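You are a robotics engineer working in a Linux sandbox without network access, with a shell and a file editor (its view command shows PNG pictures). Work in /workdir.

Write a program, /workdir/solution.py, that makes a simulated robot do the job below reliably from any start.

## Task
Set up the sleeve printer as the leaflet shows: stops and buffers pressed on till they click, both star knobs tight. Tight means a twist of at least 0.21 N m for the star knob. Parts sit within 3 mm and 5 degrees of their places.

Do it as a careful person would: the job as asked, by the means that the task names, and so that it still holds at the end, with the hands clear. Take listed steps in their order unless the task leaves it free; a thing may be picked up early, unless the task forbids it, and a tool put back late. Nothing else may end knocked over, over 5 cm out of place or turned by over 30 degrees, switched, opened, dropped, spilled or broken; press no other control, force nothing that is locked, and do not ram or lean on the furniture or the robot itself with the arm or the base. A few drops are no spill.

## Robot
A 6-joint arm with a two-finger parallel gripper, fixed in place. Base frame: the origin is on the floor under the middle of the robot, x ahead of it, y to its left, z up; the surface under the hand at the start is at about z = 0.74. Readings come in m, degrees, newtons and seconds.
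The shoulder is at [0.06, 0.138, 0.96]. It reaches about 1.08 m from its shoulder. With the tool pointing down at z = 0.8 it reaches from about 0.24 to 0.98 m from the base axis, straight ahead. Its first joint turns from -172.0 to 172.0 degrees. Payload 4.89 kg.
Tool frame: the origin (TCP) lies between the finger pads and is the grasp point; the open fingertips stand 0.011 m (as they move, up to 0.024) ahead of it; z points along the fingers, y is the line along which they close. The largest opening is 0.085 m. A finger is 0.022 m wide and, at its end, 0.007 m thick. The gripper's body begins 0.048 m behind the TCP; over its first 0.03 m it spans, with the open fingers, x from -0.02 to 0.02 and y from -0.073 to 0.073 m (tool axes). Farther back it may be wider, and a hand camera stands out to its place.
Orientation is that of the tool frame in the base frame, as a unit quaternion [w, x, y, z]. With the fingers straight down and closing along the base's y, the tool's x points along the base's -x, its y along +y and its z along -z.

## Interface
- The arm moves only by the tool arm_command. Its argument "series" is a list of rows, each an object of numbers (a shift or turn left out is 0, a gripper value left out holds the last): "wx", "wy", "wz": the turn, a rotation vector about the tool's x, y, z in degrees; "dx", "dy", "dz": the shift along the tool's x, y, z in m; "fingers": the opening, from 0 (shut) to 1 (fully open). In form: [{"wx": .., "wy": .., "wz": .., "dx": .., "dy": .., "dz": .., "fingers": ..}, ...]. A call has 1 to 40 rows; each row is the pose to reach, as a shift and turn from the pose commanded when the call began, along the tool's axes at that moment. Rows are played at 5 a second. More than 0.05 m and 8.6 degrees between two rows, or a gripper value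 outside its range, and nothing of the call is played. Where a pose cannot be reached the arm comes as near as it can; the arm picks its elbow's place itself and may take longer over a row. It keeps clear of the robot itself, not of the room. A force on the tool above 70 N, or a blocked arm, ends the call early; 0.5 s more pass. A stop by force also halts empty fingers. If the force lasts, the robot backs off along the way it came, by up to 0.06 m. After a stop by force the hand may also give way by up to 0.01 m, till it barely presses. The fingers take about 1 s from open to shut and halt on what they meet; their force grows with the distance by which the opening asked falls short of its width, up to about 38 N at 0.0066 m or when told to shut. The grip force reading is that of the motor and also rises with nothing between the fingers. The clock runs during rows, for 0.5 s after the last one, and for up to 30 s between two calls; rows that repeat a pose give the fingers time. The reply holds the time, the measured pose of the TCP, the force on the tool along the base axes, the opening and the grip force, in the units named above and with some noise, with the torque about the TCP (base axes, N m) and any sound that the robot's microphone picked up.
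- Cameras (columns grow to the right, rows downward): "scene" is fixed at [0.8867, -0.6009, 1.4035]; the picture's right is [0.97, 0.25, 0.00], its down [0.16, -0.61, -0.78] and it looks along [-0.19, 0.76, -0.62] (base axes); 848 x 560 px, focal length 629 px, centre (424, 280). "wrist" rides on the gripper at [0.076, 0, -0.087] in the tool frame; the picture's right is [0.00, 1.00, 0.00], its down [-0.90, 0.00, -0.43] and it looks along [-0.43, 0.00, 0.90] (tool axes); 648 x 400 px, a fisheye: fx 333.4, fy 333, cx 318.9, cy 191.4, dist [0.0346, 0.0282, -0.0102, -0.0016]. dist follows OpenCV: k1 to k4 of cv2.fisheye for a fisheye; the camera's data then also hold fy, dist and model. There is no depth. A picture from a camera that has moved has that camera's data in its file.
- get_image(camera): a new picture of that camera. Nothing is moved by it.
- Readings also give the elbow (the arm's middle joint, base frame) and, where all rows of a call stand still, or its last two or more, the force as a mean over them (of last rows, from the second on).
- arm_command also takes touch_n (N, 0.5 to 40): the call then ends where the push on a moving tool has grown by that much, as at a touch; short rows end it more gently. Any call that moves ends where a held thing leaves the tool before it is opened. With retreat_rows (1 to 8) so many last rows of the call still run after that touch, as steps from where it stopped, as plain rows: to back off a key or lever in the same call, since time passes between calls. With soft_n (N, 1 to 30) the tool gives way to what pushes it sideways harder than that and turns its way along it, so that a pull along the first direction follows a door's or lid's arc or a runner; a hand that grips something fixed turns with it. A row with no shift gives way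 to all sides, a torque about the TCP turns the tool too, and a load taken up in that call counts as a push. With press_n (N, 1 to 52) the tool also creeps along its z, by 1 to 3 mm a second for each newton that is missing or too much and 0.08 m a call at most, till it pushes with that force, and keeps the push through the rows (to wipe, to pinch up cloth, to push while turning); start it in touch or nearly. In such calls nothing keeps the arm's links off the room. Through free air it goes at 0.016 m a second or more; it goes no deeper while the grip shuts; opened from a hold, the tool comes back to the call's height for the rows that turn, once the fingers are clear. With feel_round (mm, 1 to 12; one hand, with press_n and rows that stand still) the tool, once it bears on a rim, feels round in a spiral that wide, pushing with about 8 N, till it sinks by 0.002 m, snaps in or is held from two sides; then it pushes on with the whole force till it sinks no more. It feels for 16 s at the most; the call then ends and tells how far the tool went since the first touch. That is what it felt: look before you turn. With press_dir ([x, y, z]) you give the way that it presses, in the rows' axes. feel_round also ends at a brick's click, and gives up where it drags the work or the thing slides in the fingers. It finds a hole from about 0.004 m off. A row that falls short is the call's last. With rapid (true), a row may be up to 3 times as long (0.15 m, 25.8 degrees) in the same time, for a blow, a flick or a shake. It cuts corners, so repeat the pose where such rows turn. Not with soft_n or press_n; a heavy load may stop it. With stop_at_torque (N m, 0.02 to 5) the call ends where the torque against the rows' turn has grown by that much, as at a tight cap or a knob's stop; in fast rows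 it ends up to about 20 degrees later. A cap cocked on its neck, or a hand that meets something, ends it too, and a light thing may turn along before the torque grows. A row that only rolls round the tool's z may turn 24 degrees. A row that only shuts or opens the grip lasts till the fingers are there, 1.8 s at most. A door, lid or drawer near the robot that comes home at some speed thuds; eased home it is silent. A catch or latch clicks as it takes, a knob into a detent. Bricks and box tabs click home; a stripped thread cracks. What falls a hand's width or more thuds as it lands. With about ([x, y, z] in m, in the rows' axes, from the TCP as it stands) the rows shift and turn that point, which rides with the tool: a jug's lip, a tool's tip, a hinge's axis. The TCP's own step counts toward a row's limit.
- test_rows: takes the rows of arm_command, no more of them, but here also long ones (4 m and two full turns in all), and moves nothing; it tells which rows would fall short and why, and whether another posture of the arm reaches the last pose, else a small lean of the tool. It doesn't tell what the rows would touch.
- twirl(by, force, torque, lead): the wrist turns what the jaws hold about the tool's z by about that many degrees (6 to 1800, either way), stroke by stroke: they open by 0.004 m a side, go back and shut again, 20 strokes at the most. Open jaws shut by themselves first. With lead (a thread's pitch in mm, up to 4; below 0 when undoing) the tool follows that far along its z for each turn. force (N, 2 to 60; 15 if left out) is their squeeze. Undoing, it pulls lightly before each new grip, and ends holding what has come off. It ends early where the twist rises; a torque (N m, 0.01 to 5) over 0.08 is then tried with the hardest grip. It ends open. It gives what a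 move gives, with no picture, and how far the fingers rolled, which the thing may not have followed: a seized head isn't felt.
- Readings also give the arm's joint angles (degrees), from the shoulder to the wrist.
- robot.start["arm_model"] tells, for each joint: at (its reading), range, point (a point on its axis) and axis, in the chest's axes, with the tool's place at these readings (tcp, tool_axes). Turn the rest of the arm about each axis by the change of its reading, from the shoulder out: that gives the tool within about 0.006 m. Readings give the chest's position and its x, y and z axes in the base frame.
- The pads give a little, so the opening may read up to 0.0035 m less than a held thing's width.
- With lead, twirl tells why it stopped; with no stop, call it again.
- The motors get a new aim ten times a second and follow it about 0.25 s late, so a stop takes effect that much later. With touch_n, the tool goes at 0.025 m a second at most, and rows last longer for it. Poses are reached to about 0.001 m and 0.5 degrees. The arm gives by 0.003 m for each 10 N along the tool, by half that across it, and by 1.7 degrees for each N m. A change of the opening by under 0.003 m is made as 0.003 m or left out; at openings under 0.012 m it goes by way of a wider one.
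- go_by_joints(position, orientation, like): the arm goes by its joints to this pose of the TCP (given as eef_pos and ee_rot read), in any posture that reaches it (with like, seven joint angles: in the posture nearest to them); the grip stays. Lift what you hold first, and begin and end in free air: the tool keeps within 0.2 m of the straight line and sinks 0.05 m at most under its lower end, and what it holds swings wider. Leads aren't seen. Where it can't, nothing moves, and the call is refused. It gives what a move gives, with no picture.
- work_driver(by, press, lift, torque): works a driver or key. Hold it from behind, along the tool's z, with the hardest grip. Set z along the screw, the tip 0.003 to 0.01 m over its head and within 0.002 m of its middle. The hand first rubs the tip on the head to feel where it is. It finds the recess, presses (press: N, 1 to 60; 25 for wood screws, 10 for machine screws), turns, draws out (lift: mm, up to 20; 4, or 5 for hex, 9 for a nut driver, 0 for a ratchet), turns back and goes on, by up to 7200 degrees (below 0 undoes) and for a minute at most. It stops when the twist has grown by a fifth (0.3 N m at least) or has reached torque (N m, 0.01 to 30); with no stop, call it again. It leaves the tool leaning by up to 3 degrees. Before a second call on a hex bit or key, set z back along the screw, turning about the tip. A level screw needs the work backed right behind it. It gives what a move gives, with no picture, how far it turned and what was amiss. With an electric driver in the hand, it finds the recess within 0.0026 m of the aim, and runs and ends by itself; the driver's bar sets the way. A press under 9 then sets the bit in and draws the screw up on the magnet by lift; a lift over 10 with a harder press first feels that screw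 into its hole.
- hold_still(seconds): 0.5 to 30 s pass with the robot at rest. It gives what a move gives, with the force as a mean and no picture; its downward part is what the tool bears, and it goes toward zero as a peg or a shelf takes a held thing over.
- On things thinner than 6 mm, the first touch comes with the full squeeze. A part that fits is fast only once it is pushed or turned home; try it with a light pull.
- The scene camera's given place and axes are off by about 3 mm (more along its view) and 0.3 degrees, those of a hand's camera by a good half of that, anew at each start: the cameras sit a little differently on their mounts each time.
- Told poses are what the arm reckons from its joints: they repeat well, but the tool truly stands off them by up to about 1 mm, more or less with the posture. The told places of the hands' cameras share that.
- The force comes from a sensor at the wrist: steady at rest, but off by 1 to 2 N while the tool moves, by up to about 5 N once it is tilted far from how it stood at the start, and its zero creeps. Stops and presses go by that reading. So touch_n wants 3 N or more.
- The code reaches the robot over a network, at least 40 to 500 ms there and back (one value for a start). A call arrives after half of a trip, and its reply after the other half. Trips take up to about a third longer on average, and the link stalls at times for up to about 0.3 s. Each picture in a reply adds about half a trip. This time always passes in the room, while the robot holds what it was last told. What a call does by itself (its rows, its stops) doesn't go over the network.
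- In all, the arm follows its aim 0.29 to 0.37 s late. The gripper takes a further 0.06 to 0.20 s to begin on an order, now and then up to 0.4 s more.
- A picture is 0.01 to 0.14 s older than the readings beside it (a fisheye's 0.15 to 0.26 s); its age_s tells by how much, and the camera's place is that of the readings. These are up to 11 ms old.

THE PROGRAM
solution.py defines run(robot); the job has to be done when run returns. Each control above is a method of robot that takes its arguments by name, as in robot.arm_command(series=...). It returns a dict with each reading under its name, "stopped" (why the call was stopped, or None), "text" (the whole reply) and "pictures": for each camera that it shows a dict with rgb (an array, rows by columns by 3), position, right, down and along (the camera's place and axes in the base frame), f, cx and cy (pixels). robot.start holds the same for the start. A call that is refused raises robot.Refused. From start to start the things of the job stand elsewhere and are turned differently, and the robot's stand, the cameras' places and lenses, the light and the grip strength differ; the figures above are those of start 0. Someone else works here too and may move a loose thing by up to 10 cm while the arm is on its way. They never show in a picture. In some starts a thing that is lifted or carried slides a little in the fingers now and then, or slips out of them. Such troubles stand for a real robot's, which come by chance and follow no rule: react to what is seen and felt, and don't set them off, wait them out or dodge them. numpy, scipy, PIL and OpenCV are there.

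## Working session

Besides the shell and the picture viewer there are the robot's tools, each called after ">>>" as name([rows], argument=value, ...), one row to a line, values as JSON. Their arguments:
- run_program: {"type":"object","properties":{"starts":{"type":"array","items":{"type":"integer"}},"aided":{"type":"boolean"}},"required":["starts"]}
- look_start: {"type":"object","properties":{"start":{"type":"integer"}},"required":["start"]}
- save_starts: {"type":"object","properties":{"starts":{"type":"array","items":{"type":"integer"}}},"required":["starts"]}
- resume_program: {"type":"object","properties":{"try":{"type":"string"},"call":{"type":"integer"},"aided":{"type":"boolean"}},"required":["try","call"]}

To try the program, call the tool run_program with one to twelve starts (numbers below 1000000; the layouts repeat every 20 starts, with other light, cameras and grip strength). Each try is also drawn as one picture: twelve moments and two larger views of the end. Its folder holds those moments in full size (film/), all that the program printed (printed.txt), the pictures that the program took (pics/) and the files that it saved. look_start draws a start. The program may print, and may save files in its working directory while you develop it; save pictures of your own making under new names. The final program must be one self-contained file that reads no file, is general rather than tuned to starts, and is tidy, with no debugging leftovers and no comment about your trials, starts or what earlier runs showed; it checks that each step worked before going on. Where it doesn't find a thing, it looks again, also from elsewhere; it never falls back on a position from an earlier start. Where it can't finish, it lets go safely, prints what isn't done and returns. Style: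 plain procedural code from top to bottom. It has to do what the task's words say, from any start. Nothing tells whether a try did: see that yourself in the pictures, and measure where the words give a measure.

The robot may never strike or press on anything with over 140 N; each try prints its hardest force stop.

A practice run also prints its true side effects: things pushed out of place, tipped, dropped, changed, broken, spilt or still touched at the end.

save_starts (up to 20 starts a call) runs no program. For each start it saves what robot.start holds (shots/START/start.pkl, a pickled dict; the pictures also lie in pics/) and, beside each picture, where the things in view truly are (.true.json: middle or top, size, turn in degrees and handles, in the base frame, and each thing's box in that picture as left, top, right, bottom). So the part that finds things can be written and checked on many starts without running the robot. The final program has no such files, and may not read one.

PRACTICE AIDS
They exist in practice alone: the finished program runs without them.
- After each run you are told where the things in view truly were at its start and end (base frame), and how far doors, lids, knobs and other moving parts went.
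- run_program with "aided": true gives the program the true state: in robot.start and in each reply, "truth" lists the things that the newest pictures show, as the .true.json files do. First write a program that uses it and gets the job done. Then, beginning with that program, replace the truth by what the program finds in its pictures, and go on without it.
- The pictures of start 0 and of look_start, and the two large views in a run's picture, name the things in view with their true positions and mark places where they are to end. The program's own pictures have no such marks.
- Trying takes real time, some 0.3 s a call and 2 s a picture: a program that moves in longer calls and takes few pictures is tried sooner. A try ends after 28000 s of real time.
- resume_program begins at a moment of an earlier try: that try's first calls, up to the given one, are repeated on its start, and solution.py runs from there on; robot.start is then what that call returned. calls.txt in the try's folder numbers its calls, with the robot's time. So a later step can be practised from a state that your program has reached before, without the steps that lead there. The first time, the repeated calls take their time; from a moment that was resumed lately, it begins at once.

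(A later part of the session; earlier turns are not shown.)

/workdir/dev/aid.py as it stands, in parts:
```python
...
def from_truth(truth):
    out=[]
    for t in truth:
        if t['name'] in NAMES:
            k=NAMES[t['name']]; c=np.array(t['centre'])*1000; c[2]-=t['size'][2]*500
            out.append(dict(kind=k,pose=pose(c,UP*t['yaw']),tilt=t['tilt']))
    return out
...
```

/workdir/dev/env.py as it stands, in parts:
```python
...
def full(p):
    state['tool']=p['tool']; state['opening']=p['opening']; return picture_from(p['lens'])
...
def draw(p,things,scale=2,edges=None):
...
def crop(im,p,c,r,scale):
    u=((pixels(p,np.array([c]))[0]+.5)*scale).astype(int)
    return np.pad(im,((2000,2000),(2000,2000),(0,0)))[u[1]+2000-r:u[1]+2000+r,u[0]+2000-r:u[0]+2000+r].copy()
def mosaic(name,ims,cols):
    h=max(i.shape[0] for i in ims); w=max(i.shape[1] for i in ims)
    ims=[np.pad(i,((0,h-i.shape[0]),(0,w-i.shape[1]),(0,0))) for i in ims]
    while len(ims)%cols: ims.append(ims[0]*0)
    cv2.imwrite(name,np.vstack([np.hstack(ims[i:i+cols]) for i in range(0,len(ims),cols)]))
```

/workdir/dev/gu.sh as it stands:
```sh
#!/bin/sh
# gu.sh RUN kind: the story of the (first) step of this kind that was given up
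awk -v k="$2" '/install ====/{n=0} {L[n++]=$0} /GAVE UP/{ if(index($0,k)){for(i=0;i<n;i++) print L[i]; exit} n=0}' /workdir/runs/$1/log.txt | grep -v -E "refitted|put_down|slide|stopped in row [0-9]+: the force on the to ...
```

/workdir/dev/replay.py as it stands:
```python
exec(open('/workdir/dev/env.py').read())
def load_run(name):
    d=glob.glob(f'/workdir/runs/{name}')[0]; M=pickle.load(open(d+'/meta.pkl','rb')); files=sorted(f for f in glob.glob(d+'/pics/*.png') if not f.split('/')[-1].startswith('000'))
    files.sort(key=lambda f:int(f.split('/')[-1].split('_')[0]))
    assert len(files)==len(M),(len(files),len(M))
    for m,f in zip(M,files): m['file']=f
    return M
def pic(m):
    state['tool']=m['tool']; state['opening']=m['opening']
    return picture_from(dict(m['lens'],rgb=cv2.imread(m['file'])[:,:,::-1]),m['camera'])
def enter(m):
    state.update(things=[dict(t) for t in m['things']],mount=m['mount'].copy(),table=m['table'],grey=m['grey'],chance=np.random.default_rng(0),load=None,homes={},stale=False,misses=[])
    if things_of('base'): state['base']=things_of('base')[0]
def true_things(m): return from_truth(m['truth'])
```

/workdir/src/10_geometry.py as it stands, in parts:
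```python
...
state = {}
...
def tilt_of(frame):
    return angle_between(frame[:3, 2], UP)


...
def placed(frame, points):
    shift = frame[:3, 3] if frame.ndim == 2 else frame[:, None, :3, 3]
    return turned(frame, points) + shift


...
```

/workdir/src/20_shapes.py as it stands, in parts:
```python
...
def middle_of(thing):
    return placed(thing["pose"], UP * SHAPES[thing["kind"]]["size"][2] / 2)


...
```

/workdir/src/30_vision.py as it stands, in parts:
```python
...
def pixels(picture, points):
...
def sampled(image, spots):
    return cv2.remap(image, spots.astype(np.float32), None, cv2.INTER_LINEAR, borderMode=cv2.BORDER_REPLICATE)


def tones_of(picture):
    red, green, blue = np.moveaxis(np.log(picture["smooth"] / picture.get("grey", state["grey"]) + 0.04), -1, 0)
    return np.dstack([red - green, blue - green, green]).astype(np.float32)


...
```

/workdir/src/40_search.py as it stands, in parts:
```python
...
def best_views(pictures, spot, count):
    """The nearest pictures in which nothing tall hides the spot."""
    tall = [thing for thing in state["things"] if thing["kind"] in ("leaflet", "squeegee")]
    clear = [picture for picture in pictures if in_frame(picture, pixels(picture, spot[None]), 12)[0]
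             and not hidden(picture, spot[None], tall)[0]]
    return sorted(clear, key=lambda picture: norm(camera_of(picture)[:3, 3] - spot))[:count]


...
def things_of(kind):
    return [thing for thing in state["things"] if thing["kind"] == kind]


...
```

```bash
cd /workdir; cat dev/env.py dev/att.py dev/t17.py dev/edit.py; ls runs/019_start60 runs/019_start60/film; ls runs/019_start60/pics | wc -l; df -h /workdir | tail -1
```

```text
import glob,pickle,sys,time
exec(''.join(open(f).read() for f in sorted(glob.glob('/workdir/src/*.py')))+open('/workdir/dev/aid.py').read())
SETS={int(f.split('start')[1].split('/')[0]):f for f in sorted(glob.glob('/workdir/runs/00[89]_start*/survey.pkl'))}
def full(p):
    state['tool']=p['tool']; state['opening']=p['opening']; return picture_from(p['lens'])
def load(s):
    D=pickle.load(open(SETS[s],'rb')); state.clear(); state.update(things=[],mount=D['mount'].copy(),table=740.,chance=np.random.default_rng(0))
    state['scene camera']=D['scenecam']
    for k in('A','cal','SB','PB'): D[k]=[full(p) for p in D[k]]
    state['tool']=pose([0,0,2000.]); D['S']=picture_from(D['scene'],'scene')
    state['grey']=grey_in(D['A'])
    return D
def draw(p,things,scale=2,edges=None):
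    im=cv2.resize(p['lens']['rgb'].astype(np.uint8)[:,:,::-1],None,fx=scale,fy=scale,interpolation=cv2.INTER_CUBIC)
    for t in things:
        E=SHAPES[t['kind']]['edges'] if edges is None else edges
        pts,_,shown,_=outline_in(p,E,t['pose'])
        if shown.any():
            shown[shown]=~hidden(p,pts[shown],[t])
            for u in pixels(p,pts[shown]): cv2.circle(im,tuple(((u+.5)*scale-.5).round().astype(int).tolist()),1,(0,0,255),-1)
    return im
def crop(im,p,c,r,scale):
    u=((pixels(p,np.array([c]))[0]+.5)*scale).astype(int)
    return np.pad(im,((2000,2000),(2000,2000),(0,0)))[u[1]+2000-r:u[1]+2000+r,u[0]+2000-r:u[0]+2000+r].copy()
def mosaic(name,ims,cols):
    h=max(i.shape[0] for i in ims); w=max(i.shape[1] for i in ims)
    ims=[np.pad(i,((0,h-i.shape[0]),(0,w-i.shape[1]),(0,0))) for i in ims]
    while len(ims)%cols: ims.append(ims[0]*0)
    cv2.imwrite(name,np.vstack([np.hstack(ims[i:i+cols]) for i in range(0,len(ims),cols)]))
exec(open('/workdir/dev/replay.py').read())
def attempt(part,seat,tag,short=False):
    kind=part['kind']; hist=[]; t0=time.time()
    for i in range(8):
        plan=(tilt_of(part["pose"])<25 or kind=="squeegee") and plan_move(part,alike_poses(seat,kind)); how='seat'
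        if not plan:
            for how,rests in zip(('stage','lay','flat'),stages_of(part)):
                plan=plan_move(part,rests)
                if plan: break
        if not plan:
            d=plan_drag(part); hist.append(("drag" if short else f"drag{turned(inv(state['base']['pose']),d[1])[:2].round()}L{angle_between(d[0][:3,2],-UP):.0f}") if d else 'STUCK')
            if not d: break
            part['pose']=moved(part['pose'],d[1]); continue
        G=plan['hold']; lean=lambda F:angle_between((F@G)[:3,2],-UP)
        hist.append(how+('' if short else f"(w{plan['width']} {placed(G,UP*finger_reach(plan['width'])).round()} {lean(plan['source']):.0f}/{lean(plan['target']):.0f})")); part['pose']=levelled(dict(part,pose=plan['target']))
        if how=='seat': break
    print(tag,' '.join(hist),f'{time.time()-t0:.0f}s',flush=True)
exec(open('/workdir/dev/replay.py').read())
r,kind,a,b=sys.argv[1:5]; M=load_run(r); Q=[m for m in M if int(a)<=m['n']<=int(b) and m['camera']=='wrist']; last=[m for m in M if m['n']>int(b)][0]
enter(last); pics=[pic(m) for m in Q]
T=[t for m in Q for t in from_truth(m['truth']) if t['kind']==kind and all(norm(middle_of(t)-middle_of(o))>12 for o in things_of(kind))][-1]; c=middle_of(T); print('true',c,T['tilt'],len(pics))
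sp=np.array(cue_spots(kind,pics)); d=norm((sp-c)[:,:2],axis=1); print('rank',d.argmin(),d.min(),len(sp))
t=identify(kind,sp[d.argmin()],pics); print(middle_of(t),tilt_of(t['pose']),support(t),t['share'],t['colour'],gap_below(t))
ims=[]
for p in best_views(pics,c,4): ims+=[crop(draw(p,[],4),p,c,150,4),crop(draw(p,[t],4),p,c,150,4)]
mosaic('v/a.png',ims,4)
def sub(p,*pairs):
    s=open('/workdir/'+p).read()
    for a,b in pairs:
        assert s.count(a)==1,(p,a,s.count(a))
        s=s.replace(a,b)
    open('/workdir/'+p,'w').write(s)
def between(p,start,end,new):
    s=open('/workdir/'+p).read(); a=s.index(start); b=s.index(end,a+1) if end else len(s)
    open('/workdir/'+p,'w').write(s[:a]+new+s[b:])
runs/019_start60:
calls.txt
film
film.png
log.txt
meta.pkl
pics
printed.txt
solution.py

runs/019_start60/film:
00_0s.png
01_82s.png
02_248s.png
03_500s.png
04_968s.png
05_1333s.png
06_1821s.png
07_2507s.png
08_3429s.png
09_4031s.png
10_4708s.png
11_5341s.png
1142
/dev/vda        252G  5.7G   76G   8% /
```

```bash
cd /workdir; W=150 dev/gu.sh 019_start60 squeegee | head -70
```

```text
1761 install ======== pack done (7s)
1769 measure squeegee True [887.5 108.7 787.1] tilt 0.4 err [ 0.5 -1.3 -0.9] yaw -0.3 tilt 0.4/0 
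1769 plan_move tip [ 0. 0. 49.] w 17 open 29 lean 0/0 roll 44/38 to [120. -94. 29.6] 
1776 pick True w 16.7 F [1.0, 1.0, -0.8] off [-0.4 0. -0.1][-0. -0.2 -0. ] first 0.75 
1778 {} z 0.9305 F [1.4, 1.1, -0.2] w 0.0267 heard: thud
1778 DROP squeegee 2 2 11 [185.4 -1. 190.8][ 0.7 -179.8 -0.5]
1780 travel FAILED goal [623. 64. 873.7][ -69. -166.1 -0. ] at [735.9 83.5 930.6][ -68.3 -166.2 -0.5] 
1780 insert False [65.5 94. 88. ][0.2 0.3 0.5] 
1790 measure squeegee False [887.5 108.7 787.1] tilt 0.4 err [114.5 55.7 33.1] yaw -20.3 tilt 0.4/90 
1835 survey missing ['stop'] (6s)
1843 measure squeegee True [763.7 32. 753.7] tilt 88.2 err [ -9.3 -21. -0.3] yaw -0.3 tilt 88.2/90 
1843 plan_move tip [ 0. 1.5 39. ] w 78 open 85.3 lean 45/45 roll 8/-12 to [356. -47.3 50.3] 
1849 reach_for FAILED [ 3.9 -0.1 -4.9][ 0.1 0.1 -0.3] err [ -9.3 -21. -0.3] yaw -0.3 tilt 88.2/90 
1849 pick False w 85.3 F [1.8, 0.5, 0.6] 
1860 measure squeegee True [764. 32. 754.6] tilt 86.8 err [ -9. -21. 0.6] yaw -0.1 tilt 86.8/90 
1860 plan_move tip [-20.5 1.5 39. ] w 78 open 85.3 lean 45/45 roll 7/-12 to [356. -47.3 50.3] 
1866 reach_for FAILED [ 2.3 0.7 -3.4][-0.2 0.3 -0.2] err [ -9. -21. 0.6] yaw -0.1 tilt 86.8/90 
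1866 pick False w 85.3 F [2.1, 0.3, 1.2] 
1877 measure squeegee True [763.9 32. 753.9] tilt 87.4 err [ -9.1 -21. -0.1] yaw -0.2 tilt 87.4/90 
1877 plan_move tip [20.5 1.5 39. ] w 78 open 85.3 lean 45/45 roll 8/-12 to [356. -47.3 50.3] 
1883 reach_for FAILED [ 3.6 1.1 -3.6][-0.1 0.1 -0.2] err [ -9.1 -21. -0.1] yaw -0.2 tilt 87.4/90 
1883 pick False w 85.3 F [2.3, 0.8, 0.5] 
1894 measure squeegee True [763.8 32. 754.1] tilt 87.6 err [ -9.2 -21. 0.1] yaw -0.4 tilt 87.6/90 
1894 plan_move tip [30.8 1.5 39. ] w 78 open 85.3 lean 45/45 roll 8/-15 to [356. -97.3 50.3] 
1900 reach_for FAILED [ 3.6 -0.6 -3.6][-0.4 0. -0. ] err [ -9.2 -21. 0.1] yaw -0.4 tilt 87.6/90 
1900 pick False w 85.3 F [1.7, 1.5, -0.1] 
1911 measure squeegee True [763.9 32.3 754.2] tilt 86.1 err [ -9.1 -20.7 0.2] yaw 0.4 tilt 86.1/90 
1911 plan_move tip [ 0. 4. 39.] w 78 open 85.3 lean 4/0 roll 15/-14 to [306. -97.3 13.8] 
1918 pick False w 84.8 F [1.1, 0.6, -0.3] 
1928 measure squeegee True [759.8 20. 755.1] tilt 85.2 err [ -8.2 -21. 1.1] yaw -0.8 tilt 85.2/90 
1928 plan_move tip [ 0. 4. 39.] w 78 open 85.3 lean 5/0 roll 14/-14 to [356. -77.2 13.8] 
1935 pick False w 85.3 F [0.7, 1.0, -1.5] 
1945 measure squeegee True [755.8 8.6 754.1] tilt 87.1 err [ -8.2 -21.4 0.1] yaw -0.8 tilt 87.1/90 
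1945 plan_move tip [ 0. 4. 39.] w 78 open 85.3 lean 3/0 roll 13/-14 to [356. -77.2 13.8] 
1952 pick False w 85.3 F [0.5, 2.3, -0.6] 
1962 measure squeegee True [751.7 -2. 753.9] tilt 88.3 err [ -8.3 -21. -0.1] yaw -0.1 tilt 88.3/90 
1962 plan_move tip [ 0. 1.5 39. ] w 78 open 85.3 lean 45/45 roll 6/-14 to [356. -77.3 50.3] 
1968 reach_for FAILED [ 4.3 -0.2 -4.4][-0.2 -0.2 -0.3] err [ -8.3 -21. -0.1] yaw -0.1 tilt 88.3/90 
1968 pick False w 85.3 F [2.1, 0.3, 1.5] 
1979 measure squeegee True [751.7 -2. 754. ] tilt 87.9 err [ -8.3 -21. -0. ] yaw -0.0 tilt 87.9/90 
1979 plan_move tip [-20.5 1.5 39. ] w 78 open 85.3 lean 45/45 roll 6/13 to [ 298.5 -137.4 50.3] 
1985 reach_for FAILED [ 4.3 0.1 -3.6][-0.2 -0.1 -0. ] err [ -8.3 -21. -0. ] yaw -0.0 tilt 87.9/90 
1985 pick False w 85.3 F [2.1, 0.8, 0.4] 
1996 measure squeegee True [752. -2.1 753.6] tilt 88.0 err [ -8. -21.1 -0.4] yaw -0.1 tilt 88.0/90 
1996 plan_move tip [30.8 1.5 39. ] w 78 open 85.3 lean 46/45 roll 6/-14 to [356. -77.3 50.3] 
2002 reach_for FAILED [ 3.9 0.2 -4.1][-0.2 -0.3 -0.5] err [ -8. -21.1 -0.4] yaw -0.1 tilt 88.0/90 
2002 pick False w 85.3 F [2.0, 1.3, 0.5] 
2013 measure squeegee True [752.3 -2. 754.2] tilt 85.9 err [ -7.7 -21. 0.2] yaw 0.2 tilt 85.9/90 
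2013 plan_move tip [ 0. 4. 39.] w 78 open 85.3 lean 4/0 roll 12/-14 to [356. -77.2 13.8] 
2020 pick False w 84.8 F [0.6, 0.5, -0.2] 
2020 GAVE UP the squeegee would not go on
```

```bash
cd /workdir; W=150 dev/gu.sh 019_start63 squeegee | head -60
```

```text
1820 install ======== pack done 
1828 measure squeegee True [849.7 -15.4 787.4] tilt 0.6 err [-0.3 -0.4 -0.6] yaw 0.2 tilt 0.6/0 
1828 plan_move tip [ 0. 0. 49.] w 17 open 29 lean 1/0 roll 36/26 to [120. -94. 29.6] 
1836 pick True w 16.8 F [-0.9, -1.0, 0.2] off [-0.2 -0. -0.2][-0. 0.1 0. ] first 0.69 
1837 {} z 0.931 F [-1.1, -1.4, 0.4] w 0.0268 heard: thud
1837 DROP squeegee 1 5 6 [287. 109.6 191.1][ -3.3 -179.8 -0.9]
1839 travel FAILED goal [587.4 -41.4 873.8][ 68.8 166.2 -0.1] at [849.6 -15.6 931. ][ 71.8 164.9 0.9] 
1839 insert False [167. 204.3 88.2][ 0.6 0.2 -2.1] 
1850 measure squeegee True [848.9 -15.1 787.4] tilt 0.4 err [-0.1 -0.1 -0.6] yaw 0.6 tilt 0.4/0 
1850 plan_move tip [10.3 0. 49. ] w 17 open 29 lean 0/0 roll 35/25 to [120. -94. 29.6] 
1858 pick True w 17.2 F [-1.0, -1.3, 0.2] off [ 0.1 -0. -0.1][ 0. -0. 0.] first 0.66 
1859 DROP squeegee 1 3 6 [297.1 109.1 191.2][ -2.1 -179.7 -0.6]
1861 travel FAILED goal [594.9 -48.9 873.9][ -68.8 -166.3 0. ] at [856.5 -23. 931.2][ -70.7 -165.4 -0.7] 
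1861 insert False [166.5 203.9 88.4][ 0.4 0.3 -1.4] 
1872 measure squeegee False [848.9 -15.1 787.4] tilt 0.4 err [15.9 58.9 23.4] yaw 2.6 tilt 0.4/104 
1923 survey missing ['plate'] (13s)
1931 measure squeegee True [817.6 -87.4 758.6] tilt 76.1 err [-15.4 -13.4 -5.4] yaw 0.4 tilt 76.1/104 
1931 plan_move tip [ 0. 1.5 39. ] w 78 open 85.3 lean 14/0 roll 28/-21 to [384.6 -34.6 13.6] 
1937 {} z 0.7855 F [-2.3, -2.1, 11.5] w 0.0 stopped in row 3: the held thing left the tool; the commanded pose is now the measured one
1938 pick False w 84.8 F [-0.6, -1.1, 1.2] 
1948 measure squeegee True [831.8 -76.9 760.3] tilt 87.3 err [-18.2 -14.9 6.3] yaw 0.2 tilt 87.3/90 
1948 plan_move tip [30.8 4. 39. ] w 78 open 85.3 lean 3/0 roll 30/-20 to [384.6 -34.6 13.6] 
1955 pick False w 84.8 F [-0.7, -0.6, -0.2] 
1965 measure squeegee True [825. -84.8 754.6] tilt 88.8 err [-16. -13.8 0.6] yaw -0.3 tilt 88.8/90 
1965 plan_move tip [30.8 4. 39. ] w 78 open 85.3 lean 1/0 roll 31/-20 to [384.6 -34.6 13.6] 
1972 pick False w 85.2 F [-0.4, -0.4, -0.2] 
1982 measure squeegee True [820.5 -93.6 754.5] tilt 88.1 err [-15.5 -14.6 0.5] yaw 0.2 tilt 88.1/90 
1982 plan_move tip [30.8 1.5 39. ] w 78 open 85.3 lean 45/45 roll 16/-19 to [435.5 -6.1 50.1] 
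1989 reach_for FAILED [ 3.5 -0.2 -3.6][-0.3 -0.1 -0.1] err [-15.5 -14.6 0.5] yaw 0.2 tilt 88.1/90 
1989 pick False w 85.2 F [-1.8, -2.1, 2.7] 
2000 measure squeegee True [820.4 -93.9 754.2] tilt 88.7 err [-15.6 -14.9 0.2] yaw 0.1 tilt 88.7/90 
2000 plan_move tip [30.8 1.5 39. ] w 78 open 85.3 lean 45/45 roll 17/-19 to [435.5 -6.1 50.1] 
2007 reach_for FAILED [ 4.2 0. -4.3][-0.1 -0.2 -0.1] err [-15.6 -14.9 0.2] yaw 0.1 tilt 88.7/90 
2007 pick False w 85.2 F [-2.4, -2.1, 3.4] 
2018 measure squeegee True [820.7 -93.6 754.2] tilt 88.0 err [-15.3 -15.6 0.2] yaw -0.2 tilt 88.0/90 
2018 plan_move tip [30.8 1.5 39. ] w 78 open 85.3 lean 45/45 roll 16/-19 to [435.5 -6.1 50.1] 
2025 reach_for FAILED [ 2.8 0.4 -4.1][-0.4 0. -0.5] err [-15.3 -15.6 0.2] yaw -0.2 tilt 88.0/90 
2025 pick False w 85.2 F [-2.0, -2.1, 3.8] 
2036 measure squeegee True [820.4 -93.5 754.4] tilt 88.6 err [-15.6 -15.5 0.4] yaw -0.2 tilt 88.6/90 
2036 plan_move tip [-30.8 0. 39. ] w 78 open 85.3 lean 45/45 roll 17/-19 to [435.5 -6.1 50.1] 
2043 reach_for FAILED [ 4.9 0.5 -5.3][ 0. 0. -0.1] err [-15.6 -15.5 0.4] yaw -0.2 tilt 88.6/90 
2043 pick False w 85.2 F [-2.1, -1.8, 3.9] 
2054 measure squeegee True [820.8 -93.6 754.5] tilt 88.1 err [-15.2 -15.6 0.5] yaw -0.1 tilt 88.1/90 
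2054 plan_move tip [30.8 1.5 39. ] w 78 open 85.3 lean 45/45 roll 16/-19 to [435.5 -6.1 50.1] 
2060 reach_for FAILED [ 3.1 0.4 -3.9][-0.2 -0.1 -0.3] err [-15.2 -15.6 0.5] yaw -0.1 tilt 88.1/90 
2060 pick False w 85.2 F [-3.0, -2.0, 3.0] 
2071 measure squeegee True [820.7 -93.6 754.5] tilt 87.9 err [-15.3 -15.6 0.5] yaw 0.0 tilt 87.9/90 
2071 plan_move tip [ 0. 4. 39.] w 78 open 85.3 lean 2/0 roll 28/-21 to [384.6 -34.6 13.6] 
2078 pick False w 85.2 F [-0.8, -0.3, -0.3] 
2088 measure squeegee True [ 813.3 -101.8 754.6] tilt 88.3 err [-15.7 -14.8 0.6] yaw -0.1 tilt 88.3/90 
2088 plan_move tip [-30.8 0. 39. ] w 78 open 85.3 lean 45/45 roll 16/-19 to [435.5 -6.1 50.1] 
2095 reach_for FAILED [ 4.3 0.1 -4.6][-0.2 -0. -0.3] err [-15.7 -14.8 0.6] yaw -0.1 tilt 88.3/90 
2095 pick False w 85.2 F [-1.8, -1.8, 1.9] 
2095 GAVE UP the squeegee would not go on
```

```bash
cd /workdir; cat dev/aid.py; cat > dev/t20.py <<'E'
exec(open('/workdir/dev/replay.py').read())
ims=[]
for r,a,b in [('019_start60',1836,1843),('019_start63',1924,1931),('019_start63',1955,1965)]:
    M=load_run(r); Q=[m for m in M if a<=m['n']<=b and m['camera']=='wrist'][-3:]
    for m in Q:
        enter(m); p=pic(m); T=[t for t in from_truth(m['truth']) if t['kind']=='squeegee'][0]
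        ims.append(crop(draw(p,[],2),p,middle_of(T),190,2))
mosaic('v/a.png',ims,3)
E
python3 dev/t20.py
```

```text
# ---- dev helpers (not in the final program)
import pickle, time
np.set_printoptions(suppress=True, precision=2, linewidth=200)
NAMES = {'printer base':'base','printing bed':'bed','orange screen':'screen','clamp plate':'plate','small squeegee':'squeegee','blank sleeve pack':'pack','register stop':'stop','rubber buffer':'buffer','star knob':'knob','press parts board':'board'}
def from_truth(truth):
    out=[]
    for t in truth:
        if t['name'] in NAMES:
            k=NAMES[t['name']]; c=np.array(t['centre'])*1000; c[2]-=t['size'][2]*500
            out.append(dict(kind=k,pose=pose(c,UP*t['yaw']),tilt=t['tilt']))
    return out
def pp(T): return f"{T[:3,3].round(2)} {turn_of(T).round(2)}"
def brief(r):
    keep=[l for l in r['text'].split('\n') if not l.startswith(('joint','elbow','chest','ee_rot'))]
    return ' | '.join(keep)+(' STOP '+str(r['stopped']) if r['stopped'] else '')
def goto(T,opening=None,step=45.):
    ok=follow(way_between(state['tool'],T,step),opening)
    if not ok: print('goto failed',pp(T),pp(state['tool']))
    return ok
def hop(T,opening=None,z=900,step=45.):
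    a=state['tool']; a2=moved(a,UP*max(0,z-a[2,3])); b2=moved(T,UP*max(0,z-T[2,3]))
    ok=follow(way_between(a,a2,step)+way_between(a2,b2,step)+way_between(b2,T,step),opening)
    if not ok: print('hop failed',pp(T),pp(state['tool']))
def save(name,obj): pickle.dump(obj,open(name+'.pkl','wb'))
def slim(p): return {k:v for k,v in p.items() if k not in('rgb','smooth')}
def dev_calibrate(base):
    pics=[]; c=placed(base['pose'],[0,0,DECK])
    radial=np.degrees(np.arctan2(c[1],c[0]-60))+180
    for az,lean in [(-135,0),(-135,-35),(-45,20),(-45,-30),(45,20),(45,-30),(135,0),(135,-35)]:
        T=view_of(c,radial+az,260,lean); goto(T); pics.append(take_picture())
    e=calibrate(base,pics); e=calibrate(base,pics)
    print('cal',len(e),np.median(np.abs(e)),pp(state['mount']),pp(base['pose']))
    return pics
```

View /workdir/v/a.png

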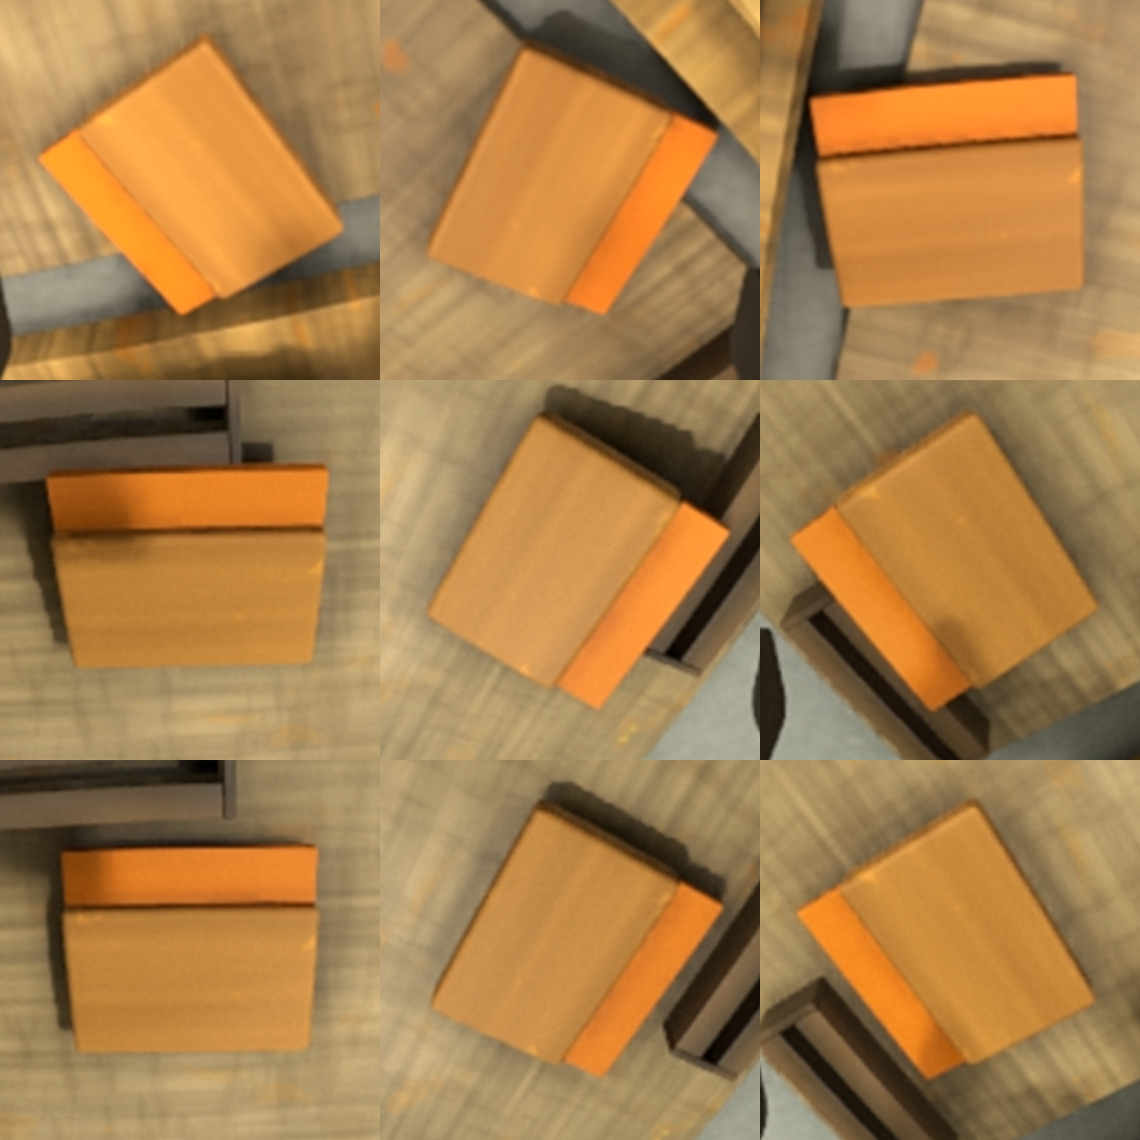

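```bash
cd /workdir; cat > dev/t21.py <<'E'
exec(open('/workdir/dev/replay.py').read())
for r in ['019_start60','019_start63','019_start65','019_start61','019_start66','019_start68','019_start72']:
    M=load_run(r); Q=[m for m in M if m['label']=='measure squeegee' and any(t['kind']=='squeegee' and 70<tilt_of(t['pose'])<110 and t['pose'][2,0]<.3 for t in m['things'])][:3]
    for m in Q:
        enter(m); p=pic(m); S=things_of('squeegee')[0]; tn=tones_of(p)
        s=np.sign(S['pose'][2,1])
        out=[]
        for z,y in((11,3),(50,8),(89,3)):
            pts=placed(S['pose'],np.c_[np.linspace(-35,35,15),np.full(15,y*s),np.full(15,z)])
            out.append(np.median(sampled(tn,pixels(p,pts)[None])[0],axis=0))
        print(r,m['n'],*out)
E
python3 dev/t21.py; W=150 dev/gu.sh 019_start65 squeegee | head -24
```

```text
019_start60 1837 [ 0.16 -0.25  0.01] [ 0.35 -0.64  0.26] [ 0.39 -1.14  0.25]
019_start60 1840 [ 0.14 -0.18  0.  ] [ 0.34 -0.57  0.17] [ 0.56 -1.01  0.06]
019_start60 1843 [ 0.15 -0.22  0.01] [ 0.35 -0.56  0.1 ] [ 0.48 -0.92  0.16]
019_start63 1925 [ 0.13 -0.18  0.14] [ 0.36 -0.63  0.01] [ 0.55 -1.05 -0.  ]
019_start63 1928 [ 0.12 -0.12  0.11] [ 0.32 -0.4   0.15] [ 0.5  -0.73  0.14]
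019_start63 1931 [ 0.16 -0.21 -0.15] [ 0.36 -0.64  0.01] [ 0.51 -0.95  0.07]
019_start65 1285 [ 0.37 -0.82 -0.72] [ 0.4  -0.68 -0.17] [ 0.23 -0.43 -0.06]
019_start65 1288 [ 0.18 -0.43  0.19] [ 0.38 -0.55 -0.17] [ 0.19 -0.34 -0.21]
019_start65 1291 [ 0.39 -0.71 -0.75] [ 0.4  -0.66 -0.18] [-0.02  0.1   0.23]
019_start72 1416 [ 0.64 -1.35 -0.29] [ 0.4  -0.68 -0.13] [ 0.2  -0.39  0.14]
019_start72 1419 [ 0.62 -1.09 -0.21] [ 0.38 -0.59 -0.07] [ 0.15 -0.23  0.12]
019_start72 1422 [ 0.61 -1.13 -0.14] [ 0.37 -0.56  0.05] [ 0.35 -0.44 -0.13]
1160 install ======== pack done 
1168 measure squeegee True [958.2 -32.6 787.5] tilt 0.2 err [ 0.2 -0.6 -0.5] yaw -0.2 tilt 0.2/0 
1168 plan_move tip [ 0. 0. 49.] w 17 open 29 lean 0/0 roll 35/53 to [120. -94. 29.6] 
1176 pick True w 16.8 F [-0.1, 0.0, -1.3] off [-0.8 -0. -0.4][ 0. 0.1 -0. ] first 0.65 
1178 DROP squeegee 2 9 15 [100.6 -98. 191.8][-179.9 1.1 0.2]
1180 travel FAILED goal [636.3 198.4 873.5][ -71.7 -165.1 0.1] at [653.5 186.2 931.5][ -72.3 -164.7 0.4] 
1180 insert False [20.5 3.9 89. ][-0.2 0. -0.4] 
1190 measure squeegee False [958.2 -32.6 787.5] tilt 0.2 err [ 240.2 -164.6 -38.5] yaw 2.8 tilt 0.2/0 
1223 survey missing [] 
1231 measure squeegee True [717.3 131.3 825.8] tilt 0.8 err [-0.7 -0.7 -0.2] yaw 0.1 tilt 0.8/0 
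1231 plan_move tip [10.3 0. 49. ] w 17 open 29 lean 1/0 roll 47/52 to [120. -94. 29.6] 
1237 pick True w 16.8 F [0.2, -0.2, -1.2] off [-0.2 -0. 0.3][-0. 0.2 -0. ] first 0.67 
1238 DROP squeegee 1 4 5 [ 6.4 -107.9 192. ][-179.5 1.6 -0.1]
1240 travel FAILED goal [643.7 190.4 874.2][ 71.7 165. -0.2] at [724.7 124.2 931.7][ -73.1 -164.1 0.7] 
1240 insert False [103.2 13.4 88.7][-0.5 0.2 -1. ] 
1250 measure squeegee False [958.2 -32.6 787.5] tilt 0.2 err [ 252.2 -113.6 -4.5] yaw 1.8 tilt 0.2/117 
1283 survey missing [] 
1291 measure squeegee True [706.4 80.4 791.4] tilt 70.8 err [ 0.4 -0.6 -0.6] yaw -0.2 tilt 70.8/117 
1299 measure squeegee True [706.2 80.7 792. ] tilt 71.0 err [ 0.2 -0.3 -0. ] yaw 0.1 tilt 71.0/117 
1307 measure squeegee True [706.5 80.7 791.4] tilt 70.7 err [ 0.5 -0.3 -0.6] yaw 0.0 tilt 70.7/117 
1315 measure squeegee True [706.2 80.9 791.5] tilt 71.2 err [ 0.2 -0.1 -0.5] yaw -0.1 tilt 71.2/117 
1323 measure squeegee True [706.2 80.6 791.9] tilt 71.1 err [ 0.2 -0.4 -0.1] yaw -0.2 tilt 71.1/117 
1331 measure squeegee True [706. 80.5 791. ] tilt 70.9 err [ 0. -0.5 -1. ] yaw -0.0 tilt 70.9/117 
1339 measure squeegee True [706.1 80.6 791.9] tilt 70.7 err [ 0.1 -0.4 -0.1] yaw -0.1 tilt 70.7/117 
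```

```bash
cd /workdir; W=130 dev/gu.sh 019_start62 pack | head -24; W=130 dev/gu.sh 019_start62 squeegee | head -24;  W=130 dev/gu.sh 019_start64 screen | head -24; W=130 dev/gu.sh 019_start60 stop | head -24; W=130 dev/gu.sh 019_start63 plate | head -24
```

```text
1210 measure pack True [1007.7 -244.3 755.5] tilt 0.5 err [-0.3 -0.3 -0.5] yaw -0.6 tilt 0.5/0 
1210 plan_move tip [-16.3 0. 4.5] w 44 open 56 lean 15/15 roll -42/35 to [-52. -94. 27.4] 
1218 pick True w 44.0 F [-1.8, 0.7, -3.5] off [-0.1 -0. 0.1][-0. -0.1 0. ] first 0.82 
1221 DROP pack 3 0 6 [-57.3 -90.4 145. ][ -2.1 165.5 0.2]
1223 travel FAILED goal [520.7 25. 812.4][ 63.6 153.5 -8.4] at [535.4 15.7 885. ][ 61.8 154.6 -8.1] 
1223 insert False [16.7 4.1 91.5][-0.1 0.4 1.5] 
1236 measure pack False [1007.7 -244.3 755.5] tilt 0.5 err [ 396.7 -233.3 -32.5] yaw 63.4 tilt 0.5/35 
1270 survey missing ['pack', 'knob'] 
1303 survey missing ['pack', 'knob'] 
1341 survey missing ['pack', 'knob'] 
1375 survey missing ['pack', 'knob'] 
1375 GAVE UP no loose pack was found
1383 measure squeegee True [927.3 -76.5 787.5] tilt 0.2 err [-0.7 0.5 -0.5] yaw -0.1 tilt 0.2/0 
1383 plan_move tip [ 0. 0. 49.] w 17 open 29 lean 0/0 roll 29/22 to [120. -94. 29.6] 
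1391 pick True w 16.8 F [-2.1, 1.5, -2.0] off [-0.4 0. 0.3][-0. -0.1 -0. ] first 0.69 
1392 DROP squeegee 1 4 6 [284.4 121.9 192.8][ 3.1 -179.9 -0.1]
1394 travel FAILED goal [ 657.7 -112. 874.1][ -68.9 -166.1 0.1] at [927.1 -76.1 932. ][ -66. -167.3 -0. ] 
1394 insert False [164.8 216. 89.5][ 0.1 -0. 2. ] 
1404 measure squeegee False [927.3 -76.5 787.5] tilt 0.2 err [ 58.3 -62.5 -11.5] yaw -1.1 tilt 0.2/158 
1449 survey missing ['pack', 'squeegee', 'knob'] (41s)
1482 survey missing ['pack', 'squeegee', 'knob'] (18s)
1535 survey missing ['pack', 'squeegee', 'knob'] (51s)
1584 survey missing ['pack', 'squeegee', 'knob'] (51s)
1584 GAVE UP no loose squeegee was found
666 install ======== buffer done (41s)
676 measure screen True [385.1 509.5 756.4] tilt 2.0 err [ 0.1 0.5 -0.6] yaw 0.2 tilt 2.0/2 
676 plan_move tip [-35. 62.5 5.5] w 25 open 37 lean 2/0 roll -61/54 to [ 0. 38. 47.] 
683 pick True w 24.7 F [0.4, 0.2, -2.4] off [-0.4 -0. -0.3][0. 0.4 0. ] first 0.85 
685 DROP screen 2 16 18 [-194.1 56.4 150.4][-80.2 160.2 -0.8]
687 travel FAILED goal [721.4 240.9 872.3][ 68.8 166. -0. ] at [578.1 321.8 890.2][-12.7 178.9 -1.1] 
687 insert False [-122.3 9.1 74.9][-0.7 -0.6 53.2] 
698 measure screen False [385.1 509.5 756.4] tilt 2.0 err [-190.9 165.5 -22.6] yaw 67.2 tilt 2.0/18 
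730 survey missing ['screen'] (9s)
773 survey missing ['screen'] (17s)
812 survey missing ['screen'] (18s)
845 survey missing ['screen'] (8s)
845 GAVE UP no loose screen was found
534 install ======== stop done 
580 survey missing ['stop'] (37s)
630 survey missing ['stop'] (48s)
678 survey missing ['stop'] (39s)
722 survey missing ['stop'] (36s)
722 GAVE UP no loose stop was found
722 install ======== screen done (31s)
735 measure plate True [732.9 -84. 750.6] tilt 0.0 err [-0.1 0. 0.6] yaw 0.1 tilt 0.0/0 
735 plan_move tip [0. 0. 1.5] w 24 open 36 lean 0/0 roll 28/57 to [-90. 100.5 69. ] 
744 pick True w 24.0 F [0.4, -0.8, 0.1] off [-0.2 0. 0.1][ 0. -0.2 -0. ] first 0.71 
746 DROP plate 2 13 14 [-90.4 99.7 144.1][ 0. -179.8 -0.1]
748 travel FAILED goal [576.2 244.5 869.7][ -68.8 -166.2 -0.1] at [575.5 244.1 884. ][ -68.7 -166.2 -0.2] 
748 insert False [-0.2 -0.8 49.3][ 0.1 -0. 0. ] 
764 measure plate True [ 788.2 -142.4 750.6] tilt 0.0 err [ 0.2 -0.4 0.6] yaw 0.2 tilt 0.0/0 STALE 
814 survey missing ['plate'] (14s)
827 measure plate True [ 787.8 -142.4 750.7] tilt 0.0 err [-0.2 -0.4 0.7] yaw 0.2 tilt 0.0/0 
827 plan_move tip [10.3 0. 1.5] w 24 open 36 lean 0/0 roll 25/56 to [-90. 100.5 69. ] 
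837 pick True w 24.0 F [-1.1, -1.2, -0.2] off [-0.2 0. -0. ][-0. 0.3 -0. ] first 0.74 
850 {'press_n': 9, 'feel_round': 3} z 0.8442 F [-2.5, 0.0, 2.1] w 0.024 the tool went since the first touch: [0.0009, -0.0015, 0.0
850 insert False [ 1.2 -0.2 10.2][0.1 0.6 0.6] 
871 measure plate True [ 745.3 -173.3 750.5] tilt 0.0 err [ 0.3 -0.3 0.5] yaw -0.2 tilt 0.0/0 
871 plan_move tip [-10.3 0. 1.5] w 24 open 36 lean 0/0 roll 5/58 to [-90. 100.5 69. ] 
880 pick True w 24.0 F [-0.3, -0.5, -0.3] off [-0.3 0. 0.6][-0. -0. -0.] first 0.97 
890 {'press_n': 9, 'feel_round': 3} z 0.8446 F [-0.7, 0.3, 0.3] w 0.024 the tool went since the first touch: [-0.0001, -0.0022, 0.
890 insert False [ 1.4 -1. 9.8][ 0.4 0.3 -0.7] 
912 measure plate True [ 702. -200.9 750.8] tilt 0.0 err [0. 0.1 0.8] yaw -0.0 tilt 0.0/0 
912 plan_move tip [0. 0. 3.] w 44 open 56 lean 0/0 roll -89/-33 to [-90. 100.5 69. ] 
923 pick True w 44.0 F [-0.8, -0.8, -0.8] off [0.3 0. 0.6][-0. -0.2 0. ] first 0.94 
933 {'press_n': 9, 'feel_round': 3} z 0.8446 F [-0.5, 0.3, 0.7] w 0.044 the tool went since the first touch: [0.0001, -0.0016, 0.0
933 insert False [ 1.4 -1. 9.9][ 0.3 0.2 -0. ] 
```

```bash
cd /workdir; cat > dev/t20.py <<'E'
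exec(open('/workdir/dev/replay.py').read())
ims=[]
for r,kind,a,b,rad in [('019_start65','squeegee',1284,1291,130),('019_start62','pack',1237,1375,190),('019_start62','squeegee',1405,1584,130),('019_start64','screen',699,845,190)]:
    M=load_run(r); Q=[m for m in M if a<=m['n']<=b and m['camera']=='wrist']
    T=[t for m in Q for t in from_truth(m['truth']) if t['kind']==kind][-1]; c=middle_of(T)
    enter(Q[-1]); P=[pic(m) for m in Q]; P=best_views(P,c,12) if len(P)>3 else P
    for p in P[::max(1,len(P)//3)][:3]:
        s=380/2/rad; ims.append(crop(draw(p,[],s),p,c,190,s))
mosaic('v/a.png',ims,3)
E
python3 dev/t20.py
```

```text
(no output)
```

View /workdir/v/a.png

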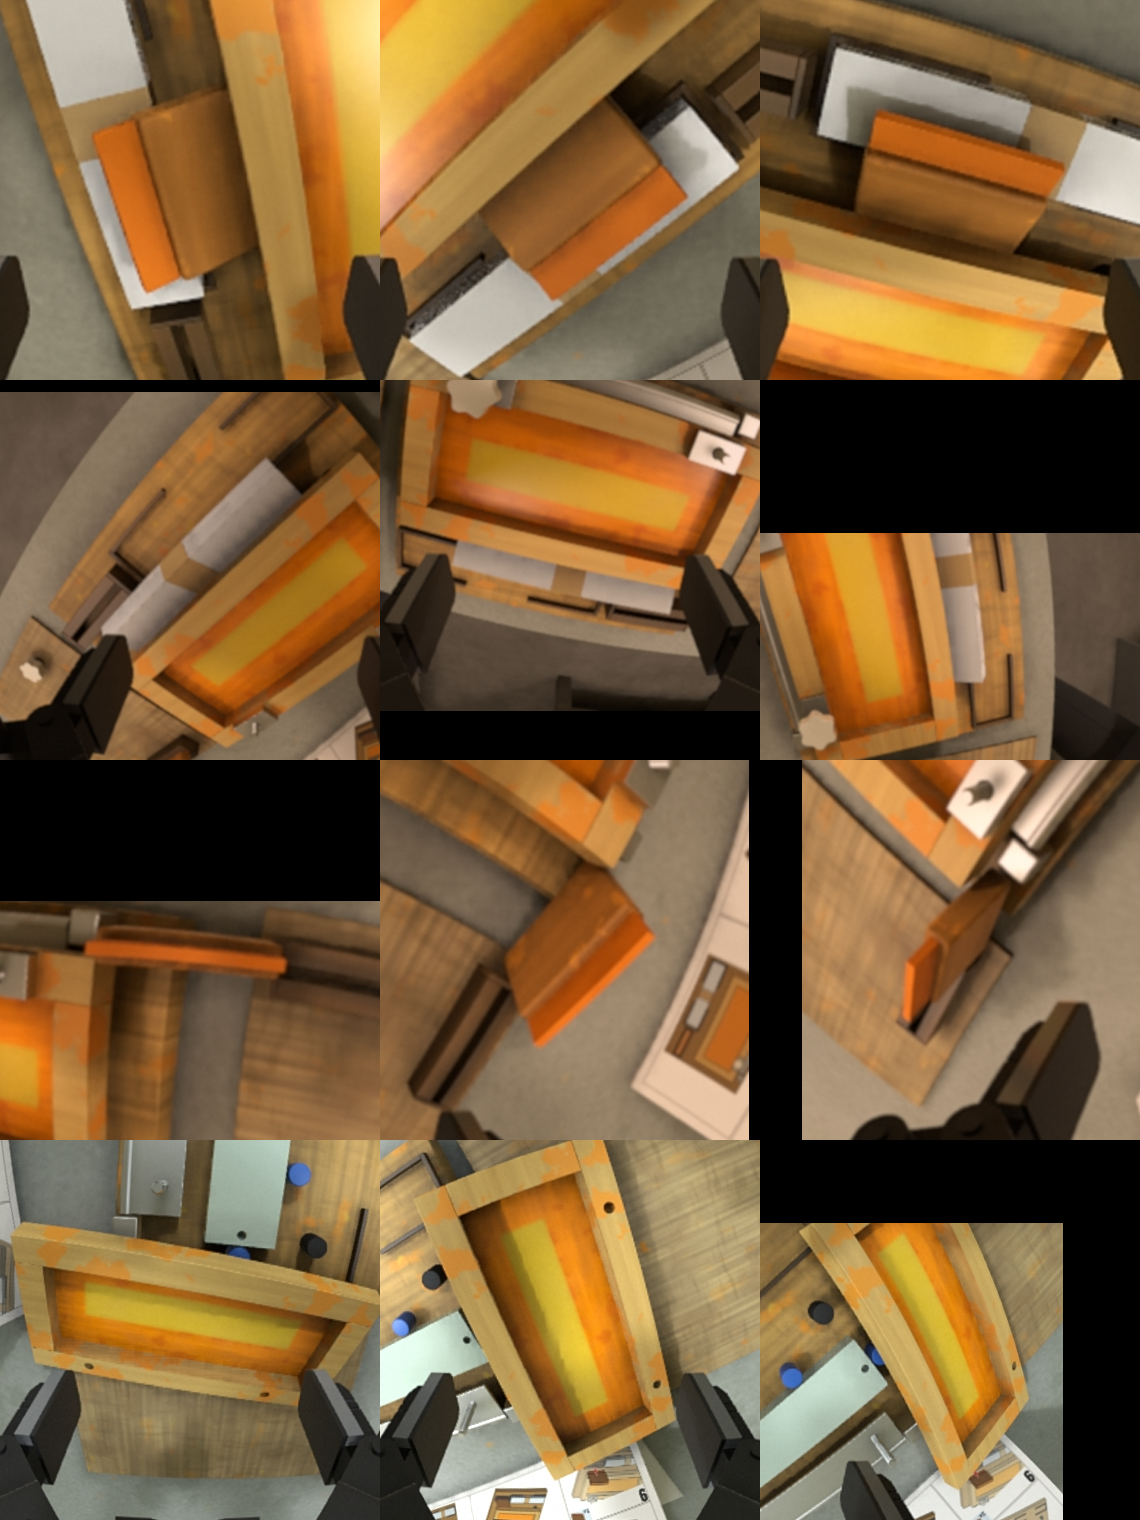

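```bash
cd /workdir; grep -E "DROP" runs/019_start60/log.txt | head -4; cat > dev/t20.py <<'E'
exec(open('/workdir/dev/replay.py').read())
M=load_run('019_start60'); Q=[m for m in M if 535<=m['n']<=722 and m['camera']=='wrist']; enter(Q[-1]); B=inv(state['base']['pose'])
S={}
for m in Q:
    for t in from_truth(m['truth']):
        if t['kind']=='stop': S[tuple(placed(B,middle_of(t)).round())]=(t,m['n'])
for k,v in S.items(): print(k,v[0]['tilt'],v[1])
T=[t for t,_ in S.values() if all(norm(middle_of(t)-middle_of(o))>12 for o in things_of('stop'))]
if T:
    c=middle_of(T[-1]); P=best_views([pic(m) for m in Q],c,12)
    mosaic('v/a.png',[crop(draw(p,[],3),p,c,150,3) for p in P[::3]],4)
E
python3 dev/t20.py; grep -h -B1 -A6 "left the tool" runs/01[2-8]*/log.txt | grep -E "left the tool|measure" | sed -E 's/ +/ /g; s/> arm_command//; s/T \[[^]]*\]//; s/stopped in.*//' | cut -c1-130 | head -40
```

```text
  81   226    DROP bed 2 2 18 [-208.6    3.8  142.7][ 109.9 -142.2    0.1]
 202   530    DROP stop 2 6 18 [139.2  32.6 145.2][-21.9 178.4   0.2]
 760  2020    DROP buffer 3 2 18 [314.5 -53.8 147.4][-11.3 150.9  49.5]
1035  2675    DROP screen 2 8 20 [-208.7   60.5  148.3][-46.3 173.9   0.5]
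(np.float64(-71.0), np.float64(-0.0), np.float64(37.0)) 0 722
(np.float64(328.0), np.float64(50.0), np.float64(39.0)) 0 722
(np.float64(-143.0), np.float64(38.0), np.float64(37.0)) 0 722
 458 1142  {} z 0.8019 F [0.5, 0.5, 0.1]  w 0.0 
1087 2631  {} z 0.8862 F [-0.5, -1.9, -1.5]  w 0.0 
1103 2664 measure knob False [ 900.7 -179.1 757.6] tilt 0.0 err [-39.3 -66.1 -0.4] yaw -15.0 tilt 0.0/0 
 527 1223  {} z 0.8853 F [-0.4, 0.1, 0.0]  w 0.0 
 543 1255 measure plate False [ 827.1 -262.2 748.9] tilt 0.0 err [ -60.9 -268.2 4.9] yaw -82.0 tilt 0.0/0 
 831 2218  {} z 0.8022 F [-0.6, 0.4, -0.6]  w 0.04 
 845 2245 measure pack True [1006.4 -243.2 754.7] tilt 0.2 err [-0.6 0.8 -1.3] yaw 0.5 tilt 0.2/0 
 90 222  {} z 0.8977 F [0.4, -0.4, 0.7]  w 0.0132 
 101 249 measure bed False [427.8 310.8 755. ] tilt 0.1 err [-171.2 167.8 -31. ] yaw -86.2 tilt 0.1/22 
 71 165  {} z 0.8821 F [0.1, 0.6, 0.3]  w 0.0425 
 82 189 measure bed True [488. 390.2 754.2] tilt 0.4 err [-0. 0.2 -0.8] yaw 0.5 tilt 0.4/0 
 126 291  {} z 0.8033 F [0.1, -0.8, -1.6]  w 0.0 
 143 324 measure stop False [615.6 -73.1 755.2] tilt 1.6 err [25.6 -1.1 6.2] tilt 1.6/88 
 292 679  {} z 0.8841 F [-0.2, -0.5, -0.4]  w 0.0 
```

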